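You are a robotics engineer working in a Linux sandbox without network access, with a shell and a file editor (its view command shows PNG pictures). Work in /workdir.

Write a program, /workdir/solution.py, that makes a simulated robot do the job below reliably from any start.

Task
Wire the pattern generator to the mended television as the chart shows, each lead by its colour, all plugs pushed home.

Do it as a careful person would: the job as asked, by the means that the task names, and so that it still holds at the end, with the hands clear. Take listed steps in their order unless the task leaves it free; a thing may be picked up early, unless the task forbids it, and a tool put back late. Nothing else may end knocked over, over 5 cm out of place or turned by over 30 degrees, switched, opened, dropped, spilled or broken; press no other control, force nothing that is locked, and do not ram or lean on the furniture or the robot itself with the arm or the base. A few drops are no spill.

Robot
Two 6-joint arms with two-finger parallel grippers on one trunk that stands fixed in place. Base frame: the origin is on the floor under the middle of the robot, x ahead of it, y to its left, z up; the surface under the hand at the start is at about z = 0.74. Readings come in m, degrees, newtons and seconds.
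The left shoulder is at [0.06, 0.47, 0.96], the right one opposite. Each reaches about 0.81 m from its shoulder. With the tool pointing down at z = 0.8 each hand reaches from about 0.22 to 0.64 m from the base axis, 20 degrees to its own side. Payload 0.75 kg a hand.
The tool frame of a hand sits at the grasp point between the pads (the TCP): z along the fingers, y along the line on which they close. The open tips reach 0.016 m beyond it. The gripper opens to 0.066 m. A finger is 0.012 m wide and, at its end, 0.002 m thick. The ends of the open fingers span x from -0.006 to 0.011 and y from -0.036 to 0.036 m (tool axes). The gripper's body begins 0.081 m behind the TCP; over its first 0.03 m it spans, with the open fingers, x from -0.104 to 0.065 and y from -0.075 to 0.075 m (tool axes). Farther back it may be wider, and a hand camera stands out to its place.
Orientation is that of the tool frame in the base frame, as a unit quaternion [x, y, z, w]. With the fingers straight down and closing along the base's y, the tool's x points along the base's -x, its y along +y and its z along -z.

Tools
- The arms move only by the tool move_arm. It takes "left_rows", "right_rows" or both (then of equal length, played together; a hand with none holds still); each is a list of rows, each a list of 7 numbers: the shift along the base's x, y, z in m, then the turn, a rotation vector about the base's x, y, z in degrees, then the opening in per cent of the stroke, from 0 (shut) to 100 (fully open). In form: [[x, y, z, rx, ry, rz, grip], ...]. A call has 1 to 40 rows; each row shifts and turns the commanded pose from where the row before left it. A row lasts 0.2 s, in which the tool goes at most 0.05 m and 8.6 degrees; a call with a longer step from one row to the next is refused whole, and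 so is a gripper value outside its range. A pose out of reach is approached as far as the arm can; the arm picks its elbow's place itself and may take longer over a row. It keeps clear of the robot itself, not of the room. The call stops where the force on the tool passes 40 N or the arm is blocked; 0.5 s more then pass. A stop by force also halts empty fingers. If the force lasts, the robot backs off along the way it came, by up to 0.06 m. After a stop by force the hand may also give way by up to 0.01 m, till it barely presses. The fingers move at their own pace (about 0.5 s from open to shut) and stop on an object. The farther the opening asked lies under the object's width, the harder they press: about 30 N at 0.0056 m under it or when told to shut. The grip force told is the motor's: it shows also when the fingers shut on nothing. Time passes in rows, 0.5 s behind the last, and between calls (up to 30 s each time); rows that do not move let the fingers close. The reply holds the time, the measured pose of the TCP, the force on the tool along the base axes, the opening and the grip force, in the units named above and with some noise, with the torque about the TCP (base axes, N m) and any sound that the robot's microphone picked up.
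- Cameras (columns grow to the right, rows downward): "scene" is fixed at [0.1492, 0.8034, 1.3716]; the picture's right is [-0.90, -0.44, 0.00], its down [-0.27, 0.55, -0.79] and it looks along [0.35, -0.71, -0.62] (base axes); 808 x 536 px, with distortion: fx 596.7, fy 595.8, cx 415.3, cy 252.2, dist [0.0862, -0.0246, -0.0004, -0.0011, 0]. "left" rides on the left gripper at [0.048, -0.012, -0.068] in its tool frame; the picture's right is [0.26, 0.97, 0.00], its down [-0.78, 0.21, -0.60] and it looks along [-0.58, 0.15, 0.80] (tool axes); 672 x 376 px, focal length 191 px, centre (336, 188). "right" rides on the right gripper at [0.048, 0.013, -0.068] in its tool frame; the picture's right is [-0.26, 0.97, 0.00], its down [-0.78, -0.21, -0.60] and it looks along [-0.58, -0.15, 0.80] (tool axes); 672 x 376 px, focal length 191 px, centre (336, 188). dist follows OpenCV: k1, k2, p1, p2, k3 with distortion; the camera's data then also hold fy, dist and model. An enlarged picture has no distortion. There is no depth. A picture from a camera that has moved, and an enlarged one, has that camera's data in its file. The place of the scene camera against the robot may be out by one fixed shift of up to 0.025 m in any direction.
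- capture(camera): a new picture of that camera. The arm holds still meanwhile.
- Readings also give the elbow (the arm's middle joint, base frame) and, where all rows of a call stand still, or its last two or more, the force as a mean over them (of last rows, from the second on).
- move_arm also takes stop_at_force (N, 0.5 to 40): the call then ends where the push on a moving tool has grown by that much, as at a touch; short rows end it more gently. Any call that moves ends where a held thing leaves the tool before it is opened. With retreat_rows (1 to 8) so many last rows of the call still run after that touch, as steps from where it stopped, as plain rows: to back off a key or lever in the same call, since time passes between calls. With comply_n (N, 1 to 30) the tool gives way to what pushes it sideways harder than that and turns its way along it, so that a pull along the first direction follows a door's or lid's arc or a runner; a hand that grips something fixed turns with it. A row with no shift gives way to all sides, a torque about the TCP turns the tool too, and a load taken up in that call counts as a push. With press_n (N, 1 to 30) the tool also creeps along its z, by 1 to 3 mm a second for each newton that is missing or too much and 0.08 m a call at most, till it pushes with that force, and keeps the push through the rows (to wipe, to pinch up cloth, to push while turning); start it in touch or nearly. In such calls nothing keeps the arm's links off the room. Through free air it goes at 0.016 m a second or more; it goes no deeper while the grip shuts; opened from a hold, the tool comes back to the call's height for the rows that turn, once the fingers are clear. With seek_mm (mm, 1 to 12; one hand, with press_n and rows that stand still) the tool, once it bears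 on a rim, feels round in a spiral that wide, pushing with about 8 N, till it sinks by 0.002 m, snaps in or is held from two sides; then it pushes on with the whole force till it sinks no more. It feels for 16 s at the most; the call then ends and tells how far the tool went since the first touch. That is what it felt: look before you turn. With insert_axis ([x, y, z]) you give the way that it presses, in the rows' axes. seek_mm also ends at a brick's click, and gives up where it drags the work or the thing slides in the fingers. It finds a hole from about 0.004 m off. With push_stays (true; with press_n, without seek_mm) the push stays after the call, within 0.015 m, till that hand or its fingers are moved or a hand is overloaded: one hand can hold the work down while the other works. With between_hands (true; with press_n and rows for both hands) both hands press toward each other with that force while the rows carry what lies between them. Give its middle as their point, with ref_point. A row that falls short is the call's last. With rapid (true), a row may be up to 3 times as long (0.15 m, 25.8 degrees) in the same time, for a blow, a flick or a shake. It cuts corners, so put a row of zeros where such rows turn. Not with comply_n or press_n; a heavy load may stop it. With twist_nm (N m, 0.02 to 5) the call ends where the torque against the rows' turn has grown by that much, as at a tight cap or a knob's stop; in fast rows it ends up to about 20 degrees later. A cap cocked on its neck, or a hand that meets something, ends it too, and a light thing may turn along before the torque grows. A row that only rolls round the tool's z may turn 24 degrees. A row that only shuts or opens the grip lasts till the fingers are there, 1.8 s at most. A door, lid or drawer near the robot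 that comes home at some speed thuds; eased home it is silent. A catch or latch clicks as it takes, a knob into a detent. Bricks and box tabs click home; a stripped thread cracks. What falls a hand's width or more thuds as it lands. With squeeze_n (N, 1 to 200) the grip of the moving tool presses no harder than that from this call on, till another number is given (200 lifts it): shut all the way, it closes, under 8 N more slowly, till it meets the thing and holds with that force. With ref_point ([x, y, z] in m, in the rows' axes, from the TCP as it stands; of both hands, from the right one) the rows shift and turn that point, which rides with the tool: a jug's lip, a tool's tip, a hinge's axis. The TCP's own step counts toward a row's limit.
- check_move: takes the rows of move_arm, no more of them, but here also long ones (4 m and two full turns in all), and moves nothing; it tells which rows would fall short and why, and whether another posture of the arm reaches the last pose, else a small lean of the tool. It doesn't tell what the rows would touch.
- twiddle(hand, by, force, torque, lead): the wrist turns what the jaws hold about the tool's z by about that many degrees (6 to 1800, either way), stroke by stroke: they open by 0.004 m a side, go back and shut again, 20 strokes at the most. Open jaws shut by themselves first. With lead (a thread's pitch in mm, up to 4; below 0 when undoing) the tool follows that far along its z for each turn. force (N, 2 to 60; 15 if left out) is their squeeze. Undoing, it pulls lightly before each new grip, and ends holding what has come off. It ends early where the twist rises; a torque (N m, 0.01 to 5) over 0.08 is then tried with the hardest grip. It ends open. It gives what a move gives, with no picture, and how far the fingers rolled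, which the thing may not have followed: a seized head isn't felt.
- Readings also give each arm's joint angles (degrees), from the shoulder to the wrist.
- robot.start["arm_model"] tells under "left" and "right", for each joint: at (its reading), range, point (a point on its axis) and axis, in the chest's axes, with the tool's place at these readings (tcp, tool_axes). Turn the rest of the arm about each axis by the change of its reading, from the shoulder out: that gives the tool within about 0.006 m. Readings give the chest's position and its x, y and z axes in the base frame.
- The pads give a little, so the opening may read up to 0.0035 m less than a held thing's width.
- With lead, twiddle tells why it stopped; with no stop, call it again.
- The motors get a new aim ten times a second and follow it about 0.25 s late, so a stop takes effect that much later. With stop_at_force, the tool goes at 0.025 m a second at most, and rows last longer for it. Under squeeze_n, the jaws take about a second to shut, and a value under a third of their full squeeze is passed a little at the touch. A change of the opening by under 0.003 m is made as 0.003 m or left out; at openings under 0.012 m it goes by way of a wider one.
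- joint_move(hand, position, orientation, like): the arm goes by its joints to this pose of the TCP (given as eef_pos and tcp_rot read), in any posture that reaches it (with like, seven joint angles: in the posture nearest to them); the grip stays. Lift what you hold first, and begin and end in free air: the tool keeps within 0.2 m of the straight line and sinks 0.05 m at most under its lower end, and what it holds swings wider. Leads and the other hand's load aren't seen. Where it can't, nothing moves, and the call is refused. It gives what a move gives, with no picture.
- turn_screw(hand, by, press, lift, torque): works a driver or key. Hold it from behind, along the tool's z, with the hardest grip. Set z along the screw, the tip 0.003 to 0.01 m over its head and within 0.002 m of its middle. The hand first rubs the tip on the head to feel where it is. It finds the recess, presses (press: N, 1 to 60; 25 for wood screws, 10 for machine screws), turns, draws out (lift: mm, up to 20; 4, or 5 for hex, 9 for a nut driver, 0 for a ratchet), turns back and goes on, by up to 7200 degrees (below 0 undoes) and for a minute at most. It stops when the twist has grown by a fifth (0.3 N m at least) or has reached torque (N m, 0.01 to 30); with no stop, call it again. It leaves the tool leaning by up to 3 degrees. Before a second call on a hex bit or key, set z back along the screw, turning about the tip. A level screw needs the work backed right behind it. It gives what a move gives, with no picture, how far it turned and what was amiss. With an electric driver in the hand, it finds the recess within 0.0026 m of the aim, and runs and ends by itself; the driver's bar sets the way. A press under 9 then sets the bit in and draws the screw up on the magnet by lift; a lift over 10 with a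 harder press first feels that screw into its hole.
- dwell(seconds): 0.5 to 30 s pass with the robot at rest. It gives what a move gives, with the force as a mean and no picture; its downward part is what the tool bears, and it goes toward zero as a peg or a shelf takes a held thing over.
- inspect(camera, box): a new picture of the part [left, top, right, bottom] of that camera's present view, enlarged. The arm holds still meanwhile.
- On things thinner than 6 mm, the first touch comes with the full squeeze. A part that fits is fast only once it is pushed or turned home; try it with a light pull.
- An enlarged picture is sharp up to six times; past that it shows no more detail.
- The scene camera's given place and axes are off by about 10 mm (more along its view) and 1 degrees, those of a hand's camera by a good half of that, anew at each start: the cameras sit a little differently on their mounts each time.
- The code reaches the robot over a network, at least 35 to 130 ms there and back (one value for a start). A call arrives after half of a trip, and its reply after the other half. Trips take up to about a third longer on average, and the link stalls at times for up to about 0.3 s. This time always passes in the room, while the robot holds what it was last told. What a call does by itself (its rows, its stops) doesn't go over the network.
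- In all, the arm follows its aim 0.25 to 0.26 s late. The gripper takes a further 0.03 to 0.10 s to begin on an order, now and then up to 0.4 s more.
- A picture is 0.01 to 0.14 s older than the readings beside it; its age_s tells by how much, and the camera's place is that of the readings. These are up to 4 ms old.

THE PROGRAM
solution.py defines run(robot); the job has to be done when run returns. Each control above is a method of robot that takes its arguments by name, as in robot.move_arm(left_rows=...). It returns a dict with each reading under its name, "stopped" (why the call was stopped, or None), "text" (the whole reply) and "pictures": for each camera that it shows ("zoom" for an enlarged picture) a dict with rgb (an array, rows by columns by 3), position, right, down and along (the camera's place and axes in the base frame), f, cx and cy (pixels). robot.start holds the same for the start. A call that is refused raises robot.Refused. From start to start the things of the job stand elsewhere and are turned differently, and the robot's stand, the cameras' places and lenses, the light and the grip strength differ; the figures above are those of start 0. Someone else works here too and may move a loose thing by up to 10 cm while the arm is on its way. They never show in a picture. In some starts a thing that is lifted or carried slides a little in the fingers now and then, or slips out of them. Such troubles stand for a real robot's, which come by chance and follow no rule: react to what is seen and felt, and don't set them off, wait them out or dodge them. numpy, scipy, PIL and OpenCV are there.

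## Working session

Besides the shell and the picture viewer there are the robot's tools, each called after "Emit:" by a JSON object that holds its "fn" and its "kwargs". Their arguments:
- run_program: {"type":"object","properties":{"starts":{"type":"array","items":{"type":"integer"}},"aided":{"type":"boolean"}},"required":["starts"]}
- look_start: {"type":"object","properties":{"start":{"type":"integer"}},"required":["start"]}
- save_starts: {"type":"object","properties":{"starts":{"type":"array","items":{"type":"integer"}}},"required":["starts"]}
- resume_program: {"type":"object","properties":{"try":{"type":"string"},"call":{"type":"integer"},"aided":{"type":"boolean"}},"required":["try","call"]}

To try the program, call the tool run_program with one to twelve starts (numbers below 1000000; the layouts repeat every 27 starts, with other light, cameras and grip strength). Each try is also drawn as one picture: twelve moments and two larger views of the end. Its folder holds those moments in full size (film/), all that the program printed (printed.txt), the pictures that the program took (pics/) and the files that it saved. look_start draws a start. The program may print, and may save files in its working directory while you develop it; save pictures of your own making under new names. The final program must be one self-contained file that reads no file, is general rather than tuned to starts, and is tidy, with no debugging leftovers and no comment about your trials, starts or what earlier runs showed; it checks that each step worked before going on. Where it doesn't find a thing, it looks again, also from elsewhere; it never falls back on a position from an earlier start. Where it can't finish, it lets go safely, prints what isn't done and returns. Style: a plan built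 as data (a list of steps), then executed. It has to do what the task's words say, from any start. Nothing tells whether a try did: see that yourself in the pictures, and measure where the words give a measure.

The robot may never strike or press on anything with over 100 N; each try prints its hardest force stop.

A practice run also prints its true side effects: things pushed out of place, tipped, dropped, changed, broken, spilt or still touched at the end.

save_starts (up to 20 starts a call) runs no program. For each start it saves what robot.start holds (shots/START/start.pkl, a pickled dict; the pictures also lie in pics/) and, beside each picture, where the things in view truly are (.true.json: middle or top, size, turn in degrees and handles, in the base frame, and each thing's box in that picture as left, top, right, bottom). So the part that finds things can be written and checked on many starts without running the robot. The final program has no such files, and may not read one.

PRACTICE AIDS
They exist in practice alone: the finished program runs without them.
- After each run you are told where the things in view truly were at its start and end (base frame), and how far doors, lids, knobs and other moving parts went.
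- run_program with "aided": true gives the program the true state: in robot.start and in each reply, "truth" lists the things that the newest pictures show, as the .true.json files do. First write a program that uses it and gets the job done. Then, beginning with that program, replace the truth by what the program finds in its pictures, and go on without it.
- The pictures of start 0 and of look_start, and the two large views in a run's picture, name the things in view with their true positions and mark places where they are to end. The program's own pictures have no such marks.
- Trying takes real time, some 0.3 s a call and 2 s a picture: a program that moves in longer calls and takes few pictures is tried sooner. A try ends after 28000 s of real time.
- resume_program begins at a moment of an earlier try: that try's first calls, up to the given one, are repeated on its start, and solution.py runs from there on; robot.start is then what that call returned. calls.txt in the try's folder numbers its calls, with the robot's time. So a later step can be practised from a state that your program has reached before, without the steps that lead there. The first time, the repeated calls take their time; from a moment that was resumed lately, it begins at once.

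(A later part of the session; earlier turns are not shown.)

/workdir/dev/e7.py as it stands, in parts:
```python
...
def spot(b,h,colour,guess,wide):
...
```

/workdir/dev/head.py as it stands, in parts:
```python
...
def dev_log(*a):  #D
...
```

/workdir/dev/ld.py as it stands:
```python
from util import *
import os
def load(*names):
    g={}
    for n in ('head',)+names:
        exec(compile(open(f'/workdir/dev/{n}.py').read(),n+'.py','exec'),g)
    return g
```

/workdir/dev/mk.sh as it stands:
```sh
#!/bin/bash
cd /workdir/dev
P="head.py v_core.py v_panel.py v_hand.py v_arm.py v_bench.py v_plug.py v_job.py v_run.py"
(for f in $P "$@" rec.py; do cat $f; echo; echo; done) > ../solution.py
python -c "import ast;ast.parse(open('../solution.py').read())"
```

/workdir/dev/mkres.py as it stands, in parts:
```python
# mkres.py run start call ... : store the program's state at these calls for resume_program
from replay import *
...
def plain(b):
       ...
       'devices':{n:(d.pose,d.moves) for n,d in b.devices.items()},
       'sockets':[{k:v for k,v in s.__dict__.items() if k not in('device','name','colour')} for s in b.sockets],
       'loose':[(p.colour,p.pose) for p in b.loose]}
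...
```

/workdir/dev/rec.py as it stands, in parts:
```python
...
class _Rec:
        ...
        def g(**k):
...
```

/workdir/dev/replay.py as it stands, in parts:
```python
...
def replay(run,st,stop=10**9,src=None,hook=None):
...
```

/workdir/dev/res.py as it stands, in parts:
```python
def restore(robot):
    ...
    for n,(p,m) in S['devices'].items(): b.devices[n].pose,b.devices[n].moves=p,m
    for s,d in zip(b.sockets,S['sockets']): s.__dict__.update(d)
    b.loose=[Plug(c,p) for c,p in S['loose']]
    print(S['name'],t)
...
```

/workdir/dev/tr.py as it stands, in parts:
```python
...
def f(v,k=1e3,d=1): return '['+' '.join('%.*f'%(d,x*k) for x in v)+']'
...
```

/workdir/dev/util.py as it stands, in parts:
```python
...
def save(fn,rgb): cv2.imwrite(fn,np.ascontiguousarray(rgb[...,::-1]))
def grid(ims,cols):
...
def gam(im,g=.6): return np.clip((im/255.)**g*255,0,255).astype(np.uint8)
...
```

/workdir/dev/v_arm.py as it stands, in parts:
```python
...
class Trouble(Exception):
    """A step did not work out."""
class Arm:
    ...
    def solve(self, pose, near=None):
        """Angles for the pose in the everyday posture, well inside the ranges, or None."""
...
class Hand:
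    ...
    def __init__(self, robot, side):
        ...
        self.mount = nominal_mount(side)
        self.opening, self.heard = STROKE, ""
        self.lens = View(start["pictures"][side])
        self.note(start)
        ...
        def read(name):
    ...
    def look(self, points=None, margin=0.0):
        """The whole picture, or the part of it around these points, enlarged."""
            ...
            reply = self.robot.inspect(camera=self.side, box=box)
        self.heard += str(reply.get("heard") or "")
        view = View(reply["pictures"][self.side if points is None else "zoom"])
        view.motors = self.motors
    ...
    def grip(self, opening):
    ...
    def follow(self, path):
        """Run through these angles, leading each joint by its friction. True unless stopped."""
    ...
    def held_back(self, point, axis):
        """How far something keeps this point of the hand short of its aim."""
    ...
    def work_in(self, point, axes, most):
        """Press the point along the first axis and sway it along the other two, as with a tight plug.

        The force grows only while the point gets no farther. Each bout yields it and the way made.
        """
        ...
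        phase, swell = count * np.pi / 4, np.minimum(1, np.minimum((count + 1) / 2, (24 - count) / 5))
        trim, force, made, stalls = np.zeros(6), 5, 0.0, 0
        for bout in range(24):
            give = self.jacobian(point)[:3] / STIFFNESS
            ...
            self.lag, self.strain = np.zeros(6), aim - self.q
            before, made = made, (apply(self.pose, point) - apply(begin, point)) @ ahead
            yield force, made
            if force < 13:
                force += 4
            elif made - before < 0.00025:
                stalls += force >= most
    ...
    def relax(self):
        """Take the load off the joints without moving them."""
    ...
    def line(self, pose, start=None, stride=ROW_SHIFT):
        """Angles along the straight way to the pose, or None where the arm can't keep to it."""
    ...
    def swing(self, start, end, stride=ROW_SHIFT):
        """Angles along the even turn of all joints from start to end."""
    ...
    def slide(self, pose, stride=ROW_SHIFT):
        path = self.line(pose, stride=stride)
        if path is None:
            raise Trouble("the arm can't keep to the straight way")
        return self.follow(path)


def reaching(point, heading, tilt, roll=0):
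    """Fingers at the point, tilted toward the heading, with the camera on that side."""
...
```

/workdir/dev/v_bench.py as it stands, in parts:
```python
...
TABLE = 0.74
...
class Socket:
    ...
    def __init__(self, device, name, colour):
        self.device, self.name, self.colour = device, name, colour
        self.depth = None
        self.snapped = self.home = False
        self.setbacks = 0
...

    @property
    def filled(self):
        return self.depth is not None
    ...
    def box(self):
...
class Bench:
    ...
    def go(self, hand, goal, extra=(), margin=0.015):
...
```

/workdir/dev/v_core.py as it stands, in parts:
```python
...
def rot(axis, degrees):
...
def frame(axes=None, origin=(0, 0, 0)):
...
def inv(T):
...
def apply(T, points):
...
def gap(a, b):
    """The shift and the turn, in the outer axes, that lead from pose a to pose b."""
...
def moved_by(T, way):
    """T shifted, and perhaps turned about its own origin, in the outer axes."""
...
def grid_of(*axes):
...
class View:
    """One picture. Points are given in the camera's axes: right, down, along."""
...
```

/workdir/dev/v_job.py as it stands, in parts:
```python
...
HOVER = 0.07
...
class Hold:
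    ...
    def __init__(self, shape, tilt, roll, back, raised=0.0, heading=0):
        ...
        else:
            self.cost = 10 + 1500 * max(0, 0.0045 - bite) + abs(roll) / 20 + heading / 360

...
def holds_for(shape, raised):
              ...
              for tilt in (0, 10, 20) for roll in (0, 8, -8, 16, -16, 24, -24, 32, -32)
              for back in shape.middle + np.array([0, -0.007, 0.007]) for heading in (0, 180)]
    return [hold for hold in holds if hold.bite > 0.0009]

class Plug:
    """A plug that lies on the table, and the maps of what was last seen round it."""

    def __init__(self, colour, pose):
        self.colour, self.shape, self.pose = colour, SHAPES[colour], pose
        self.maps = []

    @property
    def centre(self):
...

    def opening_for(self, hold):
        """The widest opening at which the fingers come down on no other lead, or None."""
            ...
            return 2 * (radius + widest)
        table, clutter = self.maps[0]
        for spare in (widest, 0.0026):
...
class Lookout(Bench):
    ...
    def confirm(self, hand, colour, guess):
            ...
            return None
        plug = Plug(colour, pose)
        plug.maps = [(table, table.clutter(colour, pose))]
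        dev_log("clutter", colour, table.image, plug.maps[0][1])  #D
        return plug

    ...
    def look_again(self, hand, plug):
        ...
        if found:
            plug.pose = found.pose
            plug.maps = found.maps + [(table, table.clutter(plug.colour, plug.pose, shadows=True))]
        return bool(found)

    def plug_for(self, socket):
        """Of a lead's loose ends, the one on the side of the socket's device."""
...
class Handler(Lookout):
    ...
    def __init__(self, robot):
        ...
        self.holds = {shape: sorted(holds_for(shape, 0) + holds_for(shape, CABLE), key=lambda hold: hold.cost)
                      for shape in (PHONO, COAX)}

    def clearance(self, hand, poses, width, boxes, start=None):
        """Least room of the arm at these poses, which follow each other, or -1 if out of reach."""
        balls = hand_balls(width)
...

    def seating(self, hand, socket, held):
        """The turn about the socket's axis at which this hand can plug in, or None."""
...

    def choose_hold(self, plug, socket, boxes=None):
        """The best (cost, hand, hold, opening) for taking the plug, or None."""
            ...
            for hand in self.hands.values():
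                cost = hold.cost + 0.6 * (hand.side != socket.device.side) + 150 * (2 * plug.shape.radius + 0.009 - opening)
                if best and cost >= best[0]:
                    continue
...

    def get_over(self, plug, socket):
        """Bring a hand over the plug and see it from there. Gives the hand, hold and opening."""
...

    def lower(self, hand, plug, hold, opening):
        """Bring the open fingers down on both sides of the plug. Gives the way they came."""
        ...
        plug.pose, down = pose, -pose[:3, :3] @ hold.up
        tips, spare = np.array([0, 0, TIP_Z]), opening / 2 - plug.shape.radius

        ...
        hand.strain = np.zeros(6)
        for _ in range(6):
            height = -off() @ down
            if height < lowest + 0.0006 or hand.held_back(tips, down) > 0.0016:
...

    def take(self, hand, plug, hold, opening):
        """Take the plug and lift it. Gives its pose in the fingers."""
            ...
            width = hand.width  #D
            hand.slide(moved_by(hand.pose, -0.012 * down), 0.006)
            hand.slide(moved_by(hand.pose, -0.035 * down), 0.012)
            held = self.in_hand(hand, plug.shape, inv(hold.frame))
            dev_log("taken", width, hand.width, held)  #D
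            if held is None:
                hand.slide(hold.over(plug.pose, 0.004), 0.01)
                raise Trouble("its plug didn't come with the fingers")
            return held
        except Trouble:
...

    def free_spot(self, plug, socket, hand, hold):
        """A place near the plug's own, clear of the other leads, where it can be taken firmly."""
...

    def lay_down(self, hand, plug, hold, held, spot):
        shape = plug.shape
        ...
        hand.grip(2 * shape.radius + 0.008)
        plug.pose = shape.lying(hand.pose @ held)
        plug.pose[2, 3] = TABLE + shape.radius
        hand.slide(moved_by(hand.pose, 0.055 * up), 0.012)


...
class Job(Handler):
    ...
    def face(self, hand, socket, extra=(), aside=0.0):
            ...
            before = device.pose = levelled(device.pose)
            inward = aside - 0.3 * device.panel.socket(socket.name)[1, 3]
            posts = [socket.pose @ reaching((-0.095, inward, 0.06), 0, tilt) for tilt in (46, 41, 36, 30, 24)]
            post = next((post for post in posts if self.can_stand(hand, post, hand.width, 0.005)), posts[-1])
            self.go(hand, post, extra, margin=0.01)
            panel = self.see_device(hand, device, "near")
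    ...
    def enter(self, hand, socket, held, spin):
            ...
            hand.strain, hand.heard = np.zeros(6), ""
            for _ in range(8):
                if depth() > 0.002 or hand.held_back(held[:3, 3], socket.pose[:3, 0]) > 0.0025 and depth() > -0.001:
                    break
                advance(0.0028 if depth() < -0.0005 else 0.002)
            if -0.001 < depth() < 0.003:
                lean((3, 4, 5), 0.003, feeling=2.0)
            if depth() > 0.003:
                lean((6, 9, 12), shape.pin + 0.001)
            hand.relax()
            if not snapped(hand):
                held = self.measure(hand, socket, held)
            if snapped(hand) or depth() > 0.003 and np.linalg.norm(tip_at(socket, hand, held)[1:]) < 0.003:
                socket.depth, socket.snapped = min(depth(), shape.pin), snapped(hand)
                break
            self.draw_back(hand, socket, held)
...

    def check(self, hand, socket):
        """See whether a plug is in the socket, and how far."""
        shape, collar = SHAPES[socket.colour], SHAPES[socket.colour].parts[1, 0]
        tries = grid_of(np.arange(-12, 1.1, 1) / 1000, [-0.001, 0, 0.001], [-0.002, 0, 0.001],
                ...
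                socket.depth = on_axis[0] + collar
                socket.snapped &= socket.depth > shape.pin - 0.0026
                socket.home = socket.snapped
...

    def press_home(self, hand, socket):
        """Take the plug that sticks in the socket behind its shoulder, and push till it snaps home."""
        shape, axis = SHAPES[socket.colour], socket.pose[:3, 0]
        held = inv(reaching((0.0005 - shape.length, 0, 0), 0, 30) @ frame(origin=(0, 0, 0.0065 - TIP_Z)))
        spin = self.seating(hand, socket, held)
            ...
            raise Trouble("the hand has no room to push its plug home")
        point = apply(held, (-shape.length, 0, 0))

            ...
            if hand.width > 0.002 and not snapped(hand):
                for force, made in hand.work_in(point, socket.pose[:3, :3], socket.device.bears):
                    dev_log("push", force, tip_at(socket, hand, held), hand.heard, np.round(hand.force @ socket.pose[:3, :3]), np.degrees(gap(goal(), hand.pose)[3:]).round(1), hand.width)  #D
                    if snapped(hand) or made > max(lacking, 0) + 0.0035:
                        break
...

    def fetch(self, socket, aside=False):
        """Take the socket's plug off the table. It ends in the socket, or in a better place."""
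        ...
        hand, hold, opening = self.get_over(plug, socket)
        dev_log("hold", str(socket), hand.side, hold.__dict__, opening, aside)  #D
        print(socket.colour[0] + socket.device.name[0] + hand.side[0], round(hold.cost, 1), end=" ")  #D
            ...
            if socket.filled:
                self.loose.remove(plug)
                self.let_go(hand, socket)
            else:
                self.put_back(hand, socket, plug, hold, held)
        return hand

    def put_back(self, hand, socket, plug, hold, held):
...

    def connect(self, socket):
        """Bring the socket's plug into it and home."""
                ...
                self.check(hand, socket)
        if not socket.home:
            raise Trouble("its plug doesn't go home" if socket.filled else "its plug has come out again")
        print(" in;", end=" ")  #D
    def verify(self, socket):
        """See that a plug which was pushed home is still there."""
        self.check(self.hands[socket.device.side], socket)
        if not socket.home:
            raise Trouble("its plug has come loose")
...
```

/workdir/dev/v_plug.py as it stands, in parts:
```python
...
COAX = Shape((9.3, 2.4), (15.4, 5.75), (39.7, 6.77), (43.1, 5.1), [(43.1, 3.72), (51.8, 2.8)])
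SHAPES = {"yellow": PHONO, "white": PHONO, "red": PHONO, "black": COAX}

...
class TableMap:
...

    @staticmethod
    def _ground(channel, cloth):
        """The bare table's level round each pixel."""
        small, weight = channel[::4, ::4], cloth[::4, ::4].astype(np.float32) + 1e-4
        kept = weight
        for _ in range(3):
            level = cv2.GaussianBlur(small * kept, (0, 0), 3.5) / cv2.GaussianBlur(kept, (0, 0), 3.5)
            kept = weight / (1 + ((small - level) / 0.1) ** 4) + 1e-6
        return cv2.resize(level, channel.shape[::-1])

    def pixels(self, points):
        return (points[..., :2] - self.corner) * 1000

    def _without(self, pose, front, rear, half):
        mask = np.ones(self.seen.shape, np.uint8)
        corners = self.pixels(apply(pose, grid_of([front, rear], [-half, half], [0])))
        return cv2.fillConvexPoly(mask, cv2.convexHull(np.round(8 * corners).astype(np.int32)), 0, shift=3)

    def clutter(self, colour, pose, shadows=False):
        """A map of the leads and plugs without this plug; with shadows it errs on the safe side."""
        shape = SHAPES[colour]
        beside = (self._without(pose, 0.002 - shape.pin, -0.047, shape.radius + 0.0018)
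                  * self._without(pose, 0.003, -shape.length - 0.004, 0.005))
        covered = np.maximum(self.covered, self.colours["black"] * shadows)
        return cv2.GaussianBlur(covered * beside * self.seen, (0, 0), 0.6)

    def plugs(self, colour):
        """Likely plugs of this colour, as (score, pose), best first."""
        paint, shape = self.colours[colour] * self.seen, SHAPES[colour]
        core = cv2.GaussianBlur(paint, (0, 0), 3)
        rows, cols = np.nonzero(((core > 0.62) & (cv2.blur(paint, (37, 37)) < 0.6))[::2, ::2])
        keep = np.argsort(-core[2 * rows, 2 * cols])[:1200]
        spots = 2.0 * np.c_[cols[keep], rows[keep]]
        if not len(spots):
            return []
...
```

```bash
cd /workdir/dev; cat > t_press.py <<'E'
from tr import *
run=int(sys.argv[1])
for st in map(int,sys.argv[2:]):
    cur=None; n=0; chk=None
    for k,v in log(run,st):
        if k=='call': n=v[0]
        if k!='note': continue
        if v[0]=='say' and v[1]=='regrip': cur=dict(n=n,w=v[2],off=v[3],d0=chk,p=[])
        elif v[0]=='push' and cur is not None: cur['p'].append('%d:%.1f%s'%(v[1],v[2][0]*1e3,'S'*bool(v[3]))); cur['w2']=v[-1]; cur['F']=v[4]; cur['lat']=v[2][1:]
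        elif v[0]=='say' and v[1]=='check':
            chk=v[3][0]
            if cur is not None:
                if not v[5] or not cur['p'] or int(cur['p'][-1][:2].strip(':'))>17: print(st,cur['n'],'d',cur['d0'],'->',chk,'w',cur['w'],cur.get('w2'),cur['off'],' '.join(cur['p']),cur.get('F'),f(cur.get('lat',[])))
                cur=None
E
python t_press.py 31 29 31 34 35 37 38 42 48
```

```text
31 820 d 6.0 -> 13.6 w 0.0058 0.0058 [-0.6 -0.3  0.2] 5:6.5 9:7.9 13:8.4 13:8.7 13:9.1 13:9.3 15:10.2 15:10.7 15:10.8 17:11.0 19:11.1 21:13.4 21:15.0S [-22.  -0.   7.] [0.6 -0.1]
38 277 d 8.6 -> 11.8 w 0.0054 0.0056 [0.4 0.7 0.2] 5:9.4 9:9.4 13:10.5 13:10.8 13:11.3 13:12.0 13:17.6 13:28.8 [-13.   7.  -1.] [15.8 -1.5]
38 408 d 6.1 -> 8.3 w 0.0053 0.0054 [-0.7 -1.4 -0.9] 5:5.3 9:5.6 13:6.1 13:6.4 13:6.7 13:7.0 13:7.4 13:7.7 13:7.8 15:8.0 15:8.3 15:8.5 17:8.8 19:9.3 19:10.1 19:10.3 19:10.5 21:11.4 21:12.7 [-15.   2. -11.] [3.0 0.2]
38 440 d 8.3 -> 11.4 w 0.0053 None [ 0.5 -0.9 -0.1]  None []
38 548 d 2.6 -> 4.2 w 0.0051 0.0026 [-0.3 -0.2  0.3] 5:2.7 9:3.3 13:4.7 13:5.6 13:6.0 13:6.4 13:6.8 13:6.6 15:6.9 15:8.8 15:8.9 17:10.0 17:11.7 17:12.3 17:12.6 17:15.2 [-16.   0.   2.] [-0.4 0.9]
42 324 d 4.0 -> 5.8 w 0.0024 0.0025 [-1.4  1.7  0.2] 5:2.8 9:3.9 13:5.2 13:6.5 13:6.8 13:6.9 15:7.4 15:7.7 15:7.7 17:7.8 19:8.1 19:8.2 21:8.4 23:8.9 23:9.1 25:9.5 25:9.7 27:9.8 27:10.0 27:10.0 [-27.   2.   9.] [-1.6 -1.2]
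```

```bash
cd /workdir/dev; python tr.py 31 38 255 304 advance match plugfit strain survey | cut -c1-150; python shw.py 31 38 268 302
```

```text
255 measure [-7.7 0.0 2.2] [0.0 -1.6 -0.2] back32.8 bite3.0 y0.1 tilt21.6 yaw-0.4
260 push 6 [4.8 -0.1 -0.7] ('', array([-10.,   4.,   4.]), array([-0.1, -0.3,  0.2]))
261 push 9 [7.5 -0.1 -0.7] ('', array([-13.,   4.,   1.]), array([-0. , -0.3, -0.3]))
262 push 12 [9.2 0.2 -0.8] ('', array([-19.,   7.,   3.]), array([-0. , -0. , -0.5]))
265 measure [8.7 0.2 0.5] [-0.2 -1.5 0.2] back33.0 bite3.3 y0.0 tilt20.0 yaw-0.6
270 !! check 0.93 [ 8.6 -0.   0. ] -0.0 False
277 !! regrip 0.0054 [0.4 0.7 0.2]
278 push 5 [9.4 1.5 -1.4] ('', array([-5., -0., -2.]), array([0.1, 0.3, 0.1]), 0.0054)
279 push 9 [9.4 0.8 -0.9] ('', array([-10.,  -3.,   1.]), array([-0. ,  0.4,  0.5]), 0.0054)
280 push 13 [10.5 0.8 -1.0] ('', array([-10.,  -4.,  -1.]), array([0.1, 0.4, 0.5]), 0.0054)
281 push 13 [10.8 1.1 -1.5] ('', array([-10.,  -4.,  -3.]), array([-0.1,  0.4,  0.7]), 0.0054)
282 push 13 [11.3 1.3 -0.6] ('', array([-10.,  -4.,  -3.]), array([-0.2, -0.1,  1.1]), 0.0056)
283 push 13 [12.0 0.4 -0.1] ('', array([-12.,  -1.,  -2.]), array([-0.1, -0.2,  0.8]), 0.0056)
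284 push 13 [17.6 5.4 0.3] ('', array([-11.,  -1.,  -4.]), array([ 0.1, -0.3,  0.8]), 0.0056)
285 push 13 [28.8 15.8 -1.5] ('', array([-13.,   7.,  -1.]), array([1.1, 0.3, 2.2]), 0.0056)
291 !! check 0.97 [11.8 -0.5  0. ] -0.8 False
298 !! regrip 0.0054 [-0.3 -1.2  0.9]
299 push 5 [12.0 1.0 -0.9] ('', array([-7.,  1.,  0.]), array([-0. ,  0.5,  0.5]), 0.0054)
300 push 9 [12.4 1.2 -1.2] ('', array([-7., -1., -1.]), array([0. , 0.4, 0.4]), 0.0054)
301 STOP None snap
301 push 13 [14.2 2.8 -0.8] ('snap', array([-9., -0., -2.]), array([0.1, 0.1, 0.1]), 0.0054)
6
```

View /tmp/o.png

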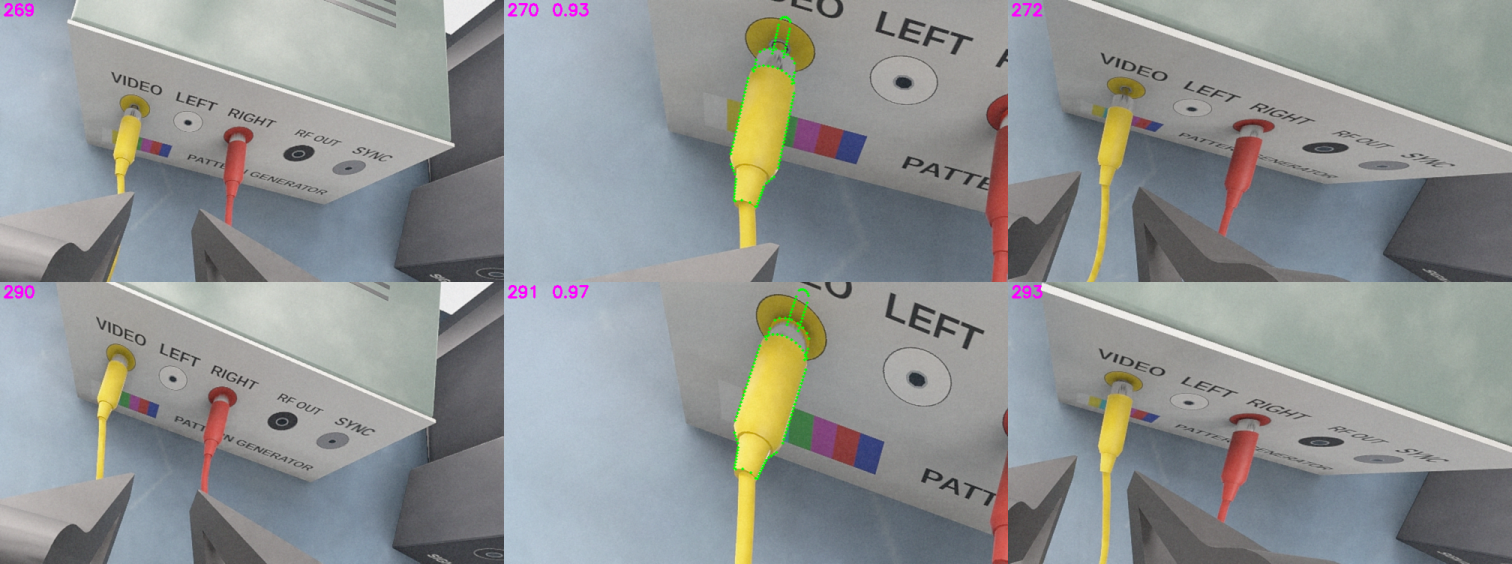

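```bash
cd /workdir/dev; python - <<'E'
def sub(s,a,b,n=1):
    assert s.count(a)>=1,a
    return s.replace(a,b) if n==0 else s.replace(a,b,n)
def between(s,a,b): i=s.index(a); return s[i:s.index(b,i)]

# ---- arm
s=open('v_arm.py').read()
s=sub(s,'''        path = self.line(pose, stride=stride)
        if path is None:
            raise Trouble("the arm can't keep to the straight way")
        return self.follow(path)
''','''        """Go straight to a near pose; by the joints where the wrist would have to whirl for that."""
        path = self.line(pose, stride=stride)
        if path is None:
            end = self.arm.solve(pose)
            if end is None or np.abs(end - self.q).max() > 2:
                raise Trouble("the arm can't keep to the straight way")
            path = self.swing(self.q, end, stride)
        return self.follow(path)
''')
s=sub(s,'''        self.opening, self.heard = STROKE, ""
''','''        self.opening, self.heard, self.popped = STROKE, "", False
''')
s=sub(s,'''        self.heard += str(reply.get("heard") or "")
''','''        self.listen(reply)
''',0)
s=sub(s,'''    @property
    def q(self):''','''    def listen(self, reply):
        self.heard += str(reply.get("heard") or "")
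        self.popped |= "pop" in str(reply.get("heard"))

    @property
    def q(self):''')
s=sub(s,"Each bout yields it and the way made.","Each bout yields it and the way made, in those axes.")
s=sub(s,'''            before, made = made, (apply(self.pose, point) - apply(begin, point)) @ ahead
''','''            before, made = made, (apply(self.pose, point) - apply(begin, point)) @ axes
''')
s=sub(s,"np.zeros(6), 5, 0.0, 0\n","np.zeros(6), 5, np.zeros(3), 0\n")
s=sub(s,"elif made - before < 0.00025","elif made[0] - before[0] < 0.00025")
open('v_arm.py','w').write(s)

# ---- plug
s=open('v_plug.py').read()
s=sub(s,'SHAPES = {','CORD = Shape(*[(0, 2.2)] * 4, [(0, 2.2)] * 2)\nSHAPES = {')
s=sub(s,'''    def plugs(self, colour):''','''    def paint(self, colour, pose, backs, across):
        """How much of this colour there is behind the pose: a row for each of the backs."""
        points = apply(pose, grid_of(-np.array(backs), across, [0]))
        return View.sample(self.colours[colour] * self.seen, self.pixels(points)).reshape(len(backs), -1)

    def crossings(self, colour, pose):
        """The distances from a plug's tip at which other leads lie over it."""
        backs, side = np.arange(-0.004, 0.064, 0.001), SHAPES[colour].radius + 0.0035
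        near = np.abs(backs[:, None] - backs) < 0.02
        crossed = np.zeros(len(backs), bool)
        for other in SHAPES.keys() - {colour}:
            beside = (near @ (self.paint(other, pose, backs, [-side, side]) > 0.6)).all(1)
            crossed |= beside & (self.paint(other, pose, backs, [-0.002, 0, 0.002]).mean(1) > 0.6)
        return backs[crossed]

    def cord(self, colour, pose):
        """Poses along a plug's cord, one every 5 mm as far as it can be followed, and a map of the other leads."""
        paint = cv2.GaussianBlur(self.colours[colour] * self.seen, (0, 0), 0.8)
        shifts, bends = grid_of(np.arange(-3, 3.1) / 1000, np.arange(-35, 36, 5)).T
        steps = np.array([frame(rot("z", bend), (0, shift, 0)) for shift, bend in zip(shifts, bends)])
        probes = np.array([(-back, 0, 0, 1) for back in (0.005, 0.008, 0.011, 0.014)]).T
        pose, poses, missed = pose @ frame(origin=(-SHAPES[colour].length, 0, 0)), [], 0
        others = np.maximum(self.covered, self.colours["black"]) * self.seen
        while len(poses) < 36 and missed < 5:
            met = View.sample(paint, self.pixels((pose @ steps @ probes).transpose(0, 2, 1))).mean(1)
            best = (met - 0.003 * np.abs(bends) - 30 * np.abs(shifts)).argmax()
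            pose = pose @ steps[best] @ frame(origin=(-0.005, 0, 0))
            pose[2, 3] = TABLE + CORD.radius
            poses.append(pose)
            others *= self._without(pose, 0.004, -0.004, 0.0042)
            missed = missed + 1 if met[best] < 0.4 else 0
        return poses, cv2.GaussianBlur(others, (0, 0), 0.6)

    def plugs(self, colour):''')
open('v_plug.py','w').write(s)

# ---- job
s=open('v_job.py').read()
s=sub(s,"self.cost = 10 + 1500 * max(0, 0.0045 - bite) + abs(roll) / 20 + heading / 360",
 "self.cost = (10 + 1500 * max(0, 0.0045 - bite) + abs(roll) / 20 + heading / 360\n                         + 100 * abs(back - shape.middle))")
s=sub(s,"for back in shape.middle + np.array([0, -0.007, 0.007]) for heading in (0, 180)]","for back in shape.middle + np.array([0, -7, 7, -14, -21, 21]) / 1000 for heading in (0, 180)]")
s=sub(s,between(s,"class Plug:","    @property"),'''class Plug:
    """A plug, or a place on its cord, that lies on the table, and what was last seen round it."""

    def __init__(self, colour, pose, shape=None, maps=()):
        self.colour, self.shape, self.pose = colour, shape or SHAPES[colour], pose
        self.maps, self.crossed, self.blocked = list(maps), [], []

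''')
s=sub(s,between(s,"    def opening_for(","        table, clutter = self.maps[0]"),'''    def apart(self, hold):
        """How far the hold is from a lead that lies over the plug, or from where the fingers met one."""
        return min((abs(back - hold.back) for back in [*self.crossed, *self.blocked]), default=1.0)

    def opening_for(self, hold):
        """The widest opening at which the fingers come down on no other lead, or None."""
        radius, widest = self.shape.radius, 0.0045 if abs(hold.roll) < 12 else 0.0033
        if self.apart(hold) < 0.013:
            return None
        above_leads = self.centre[2] - radius + hold.raised > TABLE + CABLE - 0.0012 and self.apart(hold) > 0.025
        if above_leads or not self.maps:
            return 2 * (radius + widest)
''')
s=sub(s,'''        plug = Plug(colour, pose)
        plug.maps = [(table, table.clutter(colour, pose))]
        dev_log("clutter", colour, table.image, plug.maps[0][1])  #D
''','''        plug = Plug(colour, pose, maps=[(table, table.clutter(colour, pose))])
        plug.crossed = table.crossings(colour, pose)
        dev_log("clutter", colour, table.image, plug.maps[0][1], plug.crossed)  #D
''')
s=sub(s,'''            plug.pose = found.pose
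''','''            plug.pose, plug.crossed = found.pose, found.crossed
''')
s=sub(s,'''    def plug_for(self''','''    def forget(self, colour):
        self.loose = [plug for plug in self.loose if plug.colour != colour]

    def plug_for(self''')
s=sub(s,'''                      for shape in (PHONO, COAX)}
''','''                      for shape in (PHONO, COAX)}
        self.holds[CORD] = sorted((Hold(CORD, tilt, roll, 0, 0, heading) for tilt in (0, 10, 20, 30)
                                   for roll in (0, 10, -10) for heading in (0, 180)), key=lambda hold: hold.cost)
''')
s=sub(s,between(s,"    def seating(","    def choose_hold("),'''    def post(self, hand, socket, aside=0.0):
        """A pose from which this hand's camera faces the socket, or None."""
        inward = aside - 0.3 * socket.device.panel.socket(socket.name)[1, 3]
        for tilt, heading in sorted(grid_of((46, 41, 36, 30), (0, 12, -12, 24, -24)),
                                    key=lambda way: abs(way[1]) / 2 - way[0]):
            pose = socket.pose @ reaching((-0.095, inward, 0.06), heading, tilt)
            if self.clearance(hand, [pose], 0.026, self.boxes()) > 0.005 and hand.arm.solve(pose)[4] > np.radians(21):
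                return pose
        return None

    def seating(self, hand, socket, held, way=((-0.03, 0, 0.006), (-0.04, 0, 0.02))):
        """The turn about the socket's axis at which this hand can plug in, coming this way, or None."""
        shape, boxes = SHAPES[socket.colour], self.boxes(socket)
        for spin in (0, 8, -8, 16, -16, 24, -24, 32, -32):
            poses = [socket.pose @ frame(rot("x", spin), shift) @ inv(held) for shift in ((shape.pin + 0.002, 0, 0), *way)]
            if self.clearance(hand, poses, 0.026, boxes) > 0.005 and hand.arm.solve(poses[0])[2] > np.radians(32):
                return spin if self.post(hand, socket) is not None else None
        return None

''')
s=sub(s,'''                cost = hold.cost + 0.6 * (hand.side != socket.device.side) + 150 * (2 * plug.shape.radius + 0.009 - opening)
''','''                cost = (hold.cost + 0.6 * (hand.side != socket.device.side)
                        + 150 * (2 * plug.shape.radius + 0.009 - opening) + 1100 * max(0, 0.028 - plug.apart(hold)))
''')
s=sub(s,between(s,"    def get_over(","        tips, spare = np.array"),'''    @staticmethod
    def hovers(hand, goal):
        way = gap(hand.pose, goal)
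        return np.linalg.norm(way[:3]) < 0.03 and np.linalg.norm(way[3:]) < 0.7

    def get_over(self, plug, socket):
        """Bring a hand over the plug and see it from there. Gives the hand, hold and opening, or None."""
        plug.maps, plug.crossed = [], []
        for looks in range(6):
            choice = self.choose_hold(plug, socket)
            if choice is None:
                return None
            _, hand, hold, opening = choice
            if looks and self.hovers(hand, hold.over(plug.pose, HOVER)) or looks > 3:
                self.go(self.use(hand), hold.over(plug.pose, HOVER), margin=0.01) if looks > 3 else None
                return hand, hold, opening
            self.use(hand).opening = 0.05
            self.go(hand, hold.over(plug.pose, HOVER), margin=0.01)
            if not self.look_again(hand, plug):
                self.forget(plug.colour)
                raise Trouble("its plug is no longer where it was seen")

    def lower(self, hand, plug, hold, opening):
        """Bring the open fingers down on both sides of the plug. Gives the way they came."""
        hand.opening = opening
        hand.slide(hold.over(plug.pose, HOVER - 0.015))
        hand.slide(hold.over(plug.pose, 0.026), 0.015)
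        if plug.shape is not CORD:
            pose, quality = self.fit_lying(hand, hand.look(plug.centre[None], 0.04), plug.shape, plug.pose)
            if quality < 0.6 or np.linalg.norm(plug.shape.centre(pose) - plug.centre) > 0.012:
                raise Trouble("its plug has gone from under the hand")
            plug.pose = pose
        pose, down = plug.pose, -plug.pose[:3, :3] @ hold.up
''')
s=sub(s,between(s,"        for looks in range(6):","    def lower("),'''        for looks in range(5):
            choice = self.choose_hold(plug, socket)
            if choice is None:
                return None
            _, hand, hold, opening = choice
            goal = hold.over(plug.pose, HOVER)
            if not (looks and self.hovers(hand, goal)):
                self.use(hand).opening = 0.05
                self.go(hand, goal, margin=0.01)
            elif looks < 4:
                break
            if looks < 4 and not self.look_again(hand, plug):
                self.forget(plug.colour)
                raise Trouble("its plug is no longer where it was seen")
        return hand, hold, opening

''')
s=sub(s,"            elif looks < 4:\n                break\n","            else:\n                break\n")
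s=sub(s,'''            if not (looks and self.hovers(hand, goal)):
                self.use(hand).opening = 0.05
                self.go(hand, goal, margin=0.01)
            else:
                break
''','''            if looks and self.hovers(hand, goal):
                break
            self.use(hand).opening = 0.05
            self.go(hand, goal, margin=0.01)
''')
s=sub(s,between(s,"        for _ in range(6):\n            height = -off()","    def take("),'''        for _ in range(8):
            height = -off() @ down
            if height < lowest + 0.0006 or hand.force[2] > 7.5 or hand.held_back(tips, down) > 0.004:
                break
            sink(max(lowest, height - (0.003 if height > 0.004 else 0.0015)))
        dev_log("down", -off() @ down, gap(hold.over(pose, 0), hand.pose), hand.force)  #D
        if -off() @ down > max(hold.bite, 0.0015) + 0.002:
            plug.blocked.append(hold.back)
            raise Trouble("the fingers don't get down beside its plug")
        if hand.force[2] > 11:
            hand.relax()
        return down

''')
s=sub(s,'''            hand.slide(moved_by(hand.pose, -0.012 * down), 0.006)
            hand.slide(moved_by(hand.pose, -0.035 * down), 0.012)
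''','''            hand.slide(moved_by(hand.pose, -0.012 * down), 0.006)
            self.slip_out(hand, plug, hold)
            hand.slide(moved_by(hand.pose, -0.035 * down), 0.012)
''')
s=sub(s,'''    def take(self''','''    def slip_out(self, hand, plug, hold):
        """Draw a held plug lengthwise from under a lead that lies over it."""
        if len(plug.crossed):
            ahead = np.mean(plug.crossed) < hold.back
            way = -max(plug.crossed) - 0.02 if ahead else plug.shape.length + 0.015 - min(plug.crossed)
            goal = moved_by(hand.pose, way * plug.pose[:3, 0])
            if self.clearance(hand, [goal], 0.012, self.boxes()) > 0.004:
                hand.slide(goal, 0.008)
                plug.pose = moved_by(plug.pose, way * plug.pose[:3, 0])

    def take(self''')
s=sub(s,'''                hand.slide(hold.over(plug.pose, 0.004), 0.01)
''','''                hand.slide(hold.over(plug.pose, 0.004), 0.01)
                plug.blocked.append(hold.back)
''')
s=sub(s,between(s,"    def free_spot(","    def lay_down("),'''    def strain_on(self, colour, point):
        """By how much a lead that is plugged in at its other end would be drawn taut at this point."""
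        return sum(max(0, np.linalg.norm(point - socket.pose[:3, 3]) - 0.48)
                   for socket in self.sockets if socket.colour == colour and socket.filled)

    def spots(self, plug, spin):
        """Poses near the plug's own, turned by so much, the clearest of other leads first."""
        shape, spots = plug.shape, []
        body = grid_of(np.arange(-shape.length, 0.001, 0.003), np.arange(-0.024, 0.0241, 0.002), [0])
        weight = np.where(np.abs(body[:, 0] + shape.middle) < 0.014, 1, 0.3) * ramp(-abs(body[:, 1]), -0.028, -0.014)
        turned = frame(rot("z", spin), (-shape.length, 0, 0)) @ frame(origin=(shape.length, 0, 0))
        for along, across in grid_of(np.arange(-0.07, 0.021, 0.01), np.arange(-0.13, 0.131, 0.005)):
            pose = plug.pose @ frame(origin=(along, across, 0)) @ turned
            pose[2, 3] = TABLE + shape.radius
            mess, seen = np.max([[View.sample(layer, table.pixels(apply(pose, body))) for layer in (clutter, table.seen)]
                                 for table, clutter in plug.maps], 0)
            mess *= weight
            if shape.centre(pose)[0] > 0.27:
                spots.append((np.hypot(0.7 * along, across) + 0.1 * mess.max() + 0.4 * mess.mean()
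                              + 0.06 * (1 - seen.mean()) + 3 * self.strain_on(plug.colour, pose[:3, 3]), pose))
        return [pose for _, pose in sorted(spots, key=lambda spot: spot[0])]

    def free_spot(self, plug, socket, hand, hold):
        """A place near the plug's own, clear of the other leads, where it can be taken firmly."""
        crowded = self.boxes() + [other.box() for other in self.sockets if other is not socket]
        firm = [Hold(plug.shape, tilt, 0, plug.shape.middle + 0.002) for tilt in (30, 25, 21)]
        takers = [(taker, later) for later in firm for taker in self.hands.values()
                  if self.seating(taker, socket, squared(inv(later.frame))) is not None][:2]
        for spin in (0, 35, -35, 70, -70, 110, -110):
            for pose in self.spots(plug, spin)[:250]:
                if (any(self.clearance(taker, [later.over(pose, h) for h in (0, 0.04)], 0.024, crowded) > 0.018
                        for taker, later in takers)
                        and self.clearance(hand, [hold.over(pose, h) for h in (0, 0.025, 0.05)], 0.024,
                                           self.boxes()) > 0.006):
                    return pose
        return plug.pose

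''')
s=sub(s,'''        plug.pose = shape.lying(hand.pose @ held)
        plug.pose[2, 3] = TABLE + shape.radius
        hand.slide(moved_by(hand.pose, 0.055 * up), 0.012)
''','''        plug.pose, plug.blocked = shape.lying(hand.pose @ held), []
        plug.pose[2, 3] = TABLE + shape.radius
        hand.slide(moved_by(hand.pose, 0.055 * up), 0.012)

    def get_over_cord(self, plug, socket):
        """Bring a hand over a free stretch of the plug's cord. Gives that, the hand, hold and opening."""
        posts = [(hand, reaching(plug.centre + (back, 0, 0.12), hand.sign * heading, 25))
                 for back in (-0.03, -0.07, -0.11) for heading in (0, 45, 90) for hand in self.hands.values()]
        hand, goal = next((post for post in posts if self.clearance(post[0], post[1:], STROKE, self.boxes()) > 0.01),
                          posts[-1])
        for looks in range(5):
            self.use(hand).opening = 0.05 if looks else STROKE
            self.go(hand, goal, margin=0.01)
            table = self.table_map(hand, hand.look(), plug.centre, (0.24, 0.24))
            poses, others = table.cord(plug.colour, plug.pose)
            dev_log("cord", table.image, others, [table.pixels(pose[:3, 3]) for pose in poses])  #D
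            choices = []
            for count, pose in enumerate(poses[2:-1]):
                cord = Plug(plug.colour, pose, CORD, [(table, others)])
                if table.paint(plug.colour, pose, [-0.006, -0.003, 0, 0.003, 0.006], [0]).min() > 0.5:
                    choice = self.choose_hold(cord, socket)
                    if choice:
                        away = np.linalg.norm(pose[:2, 3] - goal[:2, 3]) * bool(looks)
                        choices.append((choice[0] + 0.25 * count + 100 * away, cord, *choice[1:]))
            if choices:
                _, cord, hand, hold, opening = min(choices, key=lambda choice: choice[0])
                goal = hold.over(cord.pose, HOVER)
                if looks and self.hovers(hand, goal):
                    return cord, hand, hold, opening
            else:
                hand, goal = next((post for post in posts[3 * looks + 3:] + posts
                                   if self.clearance(post[0], post[1:], STROKE, self.boxes()) > 0.01), posts[-1])
        raise Trouble("neither its plug nor its cord can be got at")

    def tow(self, plug, socket):
        """Draw a plug that the fingers can't get at into the open, by its cord."""
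        self.forget(plug.colour)
        cord, hand, hold, opening = self.get_over_cord(plug, socket)
        mouths = np.array([other.pose[:2, 3] for other in self.sockets])
        ends = [cord.pose @ frame(rot("z", spin)) @ frame(rot("z", -spin), (-way, 0, 0))
                for spin in range(-80, 81, 20) for way in (0.07, 0.1, 0.13)]
        ends = [end for end in ends if end[0, 3] > 0.25 and self.clearance(
            hand, [hold.over(end, height) for height in (0.004, HOVER)], 0.02, self.boxes()) > 0.006]
        if not ends:
            raise Trouble("there is no room to draw its plug into the open")
        end = max(ends, key=lambda end: np.linalg.norm(mouths - end[:2, 3], axis=1).min()
                  + 0.3 * np.linalg.norm(end[:3, 3] - plug.centre) - 3 * self.strain_on(plug.colour, end[:3, 3]))
        try:
            self.lower(hand, cord, hold, opening)
            hand.grip(0)
            dev_log("say", "cord", hand.width, cord.centre, end[:3, 3])  #D
            if not 0.0008 < hand.width < 0.0055:
                raise Trouble("the fingers haven't got its cord alone")
            for pose, height in ((cord.pose, 0.02), (end, 0.02), (end, 0.006)):
                hand.slide(hold.over(pose, height), 0.01)
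        finally:
            hand.grip(opening)
            hand.slide(moved_by(hand.pose, 0.05 * UP), 0.012)
''')
s=sub(s,between(s,"            inward = aside - 0.3 * device","            self.go(hand, post, extra"),'''            post = self.post(hand, socket, aside)
            post = self.post(hand, socket) if post is None else post
            if post is None:
                raise Trouble(f"the {hand.side} hand can't get before the socket")
''')
s=sub(s,"socket.snapped &= socket.depth > shape.pin - 0.0026","socket.snapped &= socket.depth > shape.pin - 0.003")
s=sub(s,between(s,"        held = inv(reaching((0.0005 - shape.length","        point = apply(held"),'''        for tilt in (30, 24, 18, 36):
            held = inv(reaching((0.0005 - shape.length, 0, 0), 0, tilt) @ frame(origin=(0, 0, 0.0065 - TIP_Z)))
            spin = self.seating(hand, socket, held, [(socket.depth, 0, 0), (socket.depth - 0.014, 0, 0.026)])
            if spin is not None:
                break
        else:
            raise Trouble("the hand has no room to push its plug home")
''')
s=sub(s,'''                for force, made in hand.work_in(point, socket.pose[:3, :3], socket.device.bears):
''','''                inward = rot("z", -80 * socket.device.panel.socket(socket.name)[1, 3])
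                most = socket.device.bears if hand.width > 0.004 else 15
                for force, made in hand.work_in(point, socket.pose[:3, :3] @ inward, most):
''')
s=sub(s,"if snapped(hand) or made > max(lacking, 0) + 0.0035:","if snapped(hand) or made[0] > max(lacking, 0) + 0.003 or abs(made[1]) > 0.0035:")
s=sub(s,between(s,"    def fetch(","        dev_log(\"hold\""),'''    def viewer(self, socket):
        """The hand that sees to a socket: the one that filled it, else one that can face it."""
        hand = self.hands[socket.device.side]
        return socket.hand or (hand if self.post(hand, socket) is not None else self.other(hand))

    def fetch(self, socket, aside=False):
        """Take the socket's plug off the table. It ends in the socket, or in a better place."""
        if self.lacking(socket.colour) > 0:
            self.survey([socket.colour], socket.pose[:2, 3])
        plug = self.plug_for(socket)
        if plug is None:
            self.check(socket)
            if socket.filled:
                return
            raise Trouble("its plug isn't to be found")
        choice = self.get_over(plug, socket)
        if choice is None:
            print("tow;", end=" ")  #D
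            return self.tow(plug, socket)
        hand, hold, opening = choice
''')
s=sub(s,'''                self.loose.remove(plug)
                self.let_go(hand, socket)
            else:
                self.put_back(hand, socket, plug, hold, held)
        return hand
''','''                socket.hand = hand
                self.loose.remove(plug)
                self.let_go(hand, socket)
            else:
                self.put_back(hand, socket, plug, hold, held)
''')
s=sub(s,'''    def check(self, hand, socket):
        """See whether a plug is in the socket, and how far."""
''','''    def check(self, socket):
        """See whether a plug is in the socket, and how far."""
        hand = self.viewer(socket)
''')
s=sub(s,'''    def press_home(self, hand, socket):
        """Take the plug that sticks in the socket behind its shoulder, and push till it snaps home."""
        shape, axis = SHAPES[socket.colour], socket.pose[:3, 0]
''','''    def press_home(self, socket):
        """Take the plug that sticks in the socket behind its shoulder, and push till it snaps home."""
        hand, shape, axis = self.viewer(socket), SHAPES[socket.colour], socket.pose[:3, 0]
''')
s=sub(s,between(s,"    def connect(","        if not socket.home:\n            raise Trouble(\"its plug doesn't go home"),'''    def heed_pops(self):
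        """After the sound of a plug coming out, see which one it was."""
        if any(hand.popped for hand in self.hands.values()):
            for hand in self.hands.values():
                hand.popped = False
            for socket in [socket for socket in self.sockets if socket.home]:
                self.check(socket)
                if not socket.home:
                    raise Trouble(f"{socket} has been pulled out")

    def connect(self, socket):
        """Bring the socket's plug into it and home."""
        for _ in range(4):
            if not socket.filled:
                self.heed_pops()
                self.fetch(socket)
        if not socket.filled:
            raise Trouble("its plug hasn't gone into the socket")
        self.check(socket)
        for _ in range(3):
            if socket.filled and not socket.home:
                print("p", end="")  #D
                self.press_home(socket)
                self.check(socket)
''')
s=sub(s,"        self.check(self.hands[socket.device.side], socket)\n","        self.check(socket)\n")
open('v_job.py','w').write(s)
s=open('v_bench.py').read()
s=sub(s,"        self.depth = None\n","        self.depth = self.hand = None\n")
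open('v_bench.py','w').write(s)
E
./mk.sh; cat > t_cross.py <<'E'
from replay import *
from ld import load
import sys
G=load('v_core','v_panel','v_hand','v_arm','v_bench','v_plug')
out=[]
for a in sys.argv[1:]:
    run,st=map(int,a.split(':'))
    def hook(g):
        old=g['Lookout'].confirm
        def confirm(s,hand,colour,guess):
            p=old(s,hand,colour,guess)
            if p:
                t=p.maps[0][0]; out.append((run,st,hand.robot.i,colour,p.pose,dict(t.__dict__)))
            return p
        g['Lookout'].confirm=confirm; g['print']=lambda *a,**k:None
    replay(run,st,hook=hook)
pickle.dump(out,open('/tmp/cross_%s.pkl'%sys.argv[1].replace(':','_'),'wb'))
E
(python t_cross.py 31:29 31:31 31:34 31:35 & python t_cross.py 31:37 31:38 31:42 31:48; wait)
```

```text
(no output)
```

```bash
cd /workdir/dev; cat > t_cross2.py <<'E'
from ld import *
import glob
G=load('v_core','v_panel','v_hand','v_arm','v_bench','v_plug'); globals().update(G)
ims=[]; n=0
for f in glob.glob('/tmp/cross_*.pkl'):
    for run,st,i,c,pose,d in pickle.load(open(f,'rb')):
        t=TableMap.__new__(TableMap); t.__dict__.update(d); n+=1
        x=t.crossings(c,pose)
        if len(x):
            im=cv2.resize(gam(np.clip(t.image,0,255).astype(np.uint8),.7),None,fx=1.2,fy=1.2)
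            for u in t.pixels(apply(pose,np.outer(x,[-1,0,0]))): cv2.circle(im,(int(u[0]*1.2),int(u[1]*1.2)),1,(0,255,0),-1)
            for p in t.cord(c,pose)[0]: u=t.pixels(p[:3,3]); cv2.circle(im,(int(u[0]*1.2),int(u[1]*1.2)),1,(255,0,255),-1)
            cv2.putText(im,'%d:%d %s %.0f-%.0f'%(st,i,c[0],x.min()*1e3,x.max()*1e3),(2,12),0,.45,(0,0,0),1); ims.append(im)
print(n,len(ims)); save('/tmp/o.png',grid(ims,7))
E
python t_cross2.py
```

```text
188 8
```

View /tmp/o.png

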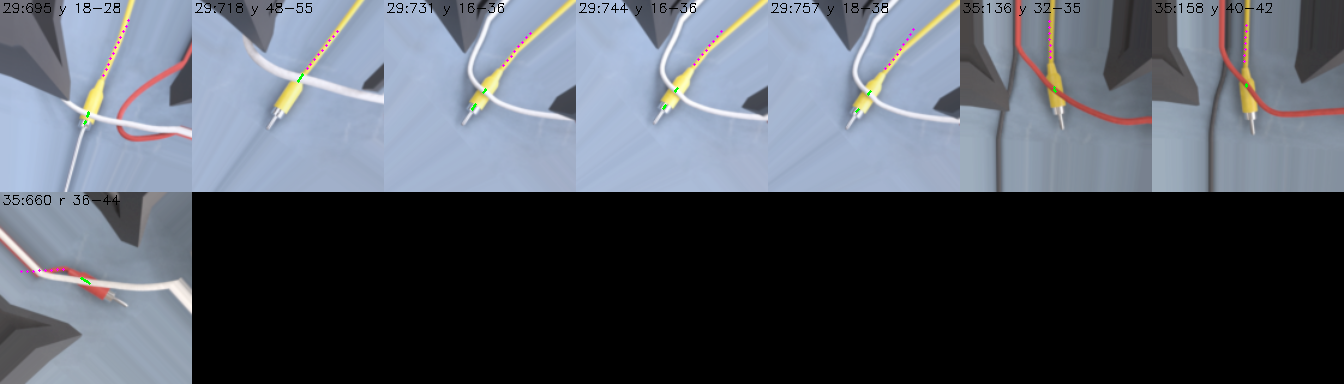

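```bash
cd /workdir/dev; python - <<'E'
s=open('v_plug.py').read()
s=s.replace('''        backs, side = np.arange(-0.004, 0.064, 0.001), SHAPES[colour].radius + 0.0035
        near = np.abs(backs[:, None] - backs) < 0.02
''','''        shape, backs = SHAPES[colour], np.arange(-0.004, 0.064, 0.001)
        side, metal = shape.radius + 0.0035, backs < shape.parts[1, 0] + 0.002
        near = np.abs(backs[:, None] - backs) < np.where(metal, 0.006, 0.02)[:, None]
''')
open('v_plug.py','w').write(s)
s=open('mkres.py').read()
s=s.replace("{k:v for k,v in s.__dict__.items() if","{k:(v.side if k=='hand' and v else v) for k,v in s.__dict__.items() if")
open('mkres.py','w').write(s)
s=open('res.py').read()
s=s.replace("s.__dict__.update(d)\n    b.loose","s.__dict__.update(d); s.hand=b.hands.get(s.hand)\n    b.loose")
open('res.py','w').write(s)
E
cat > e17.py <<'E'
def run(robot):
    b=restore(robot)
    for s in b.sockets: s.setbacks=min(s.setbacks,1)
    for k in range(3):
        steps=[s for s in wiring(b) if s.action!=b.verify][:2]
        print([s.aim for s in steps])
        failed=execute(robot,steps)
        if not failed: break
        failed.subject.setbacks+=1
E
python mkres.py 31 29 692 | tail -1; python mkres.py 31 35 133 564 | grep -E "^[0-9]|move_arm|inspect"; ./mk.sh res.py e17.py
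```

```text
rgl 1.6 laid; rgl 0.0 p13 in; rtr 1.9 laid; rtr 0.0 p13 in; bgr 0.0  in; ytr 10.0 laid; ytr 0.6 p13 in; wtr 11.3 laid; wtr 0.6 p17 in; btr 1.2 p13 in; wgl 11.3 laid; wgl 0.0 p13 in; Traceback (most recent call last):
  File "/workdir/dev/mkres.py", line 17, in <module>
    pickle.dump(S,open('states/%.2f.pkl'%calls[c-1][3]['t'],'wb')); print(c,calls[c-1][1],calls[c-1][3]['t'])
                                         ~~~~~~~~~~~~~^^^^^
KeyError: 't'
Traceback (most recent call last):
  File "/workdir/dev/mkres.py", line 17, in <module>
    pickle.dump(S,open('states/%.2f.pkl'%calls[c-1][3]['t'],'wb')); print(c,calls[c-1][1],calls[c-1][3]['t'])
                                         ~~~~~~~~~~~~~^^^^^
KeyError: 't'
```

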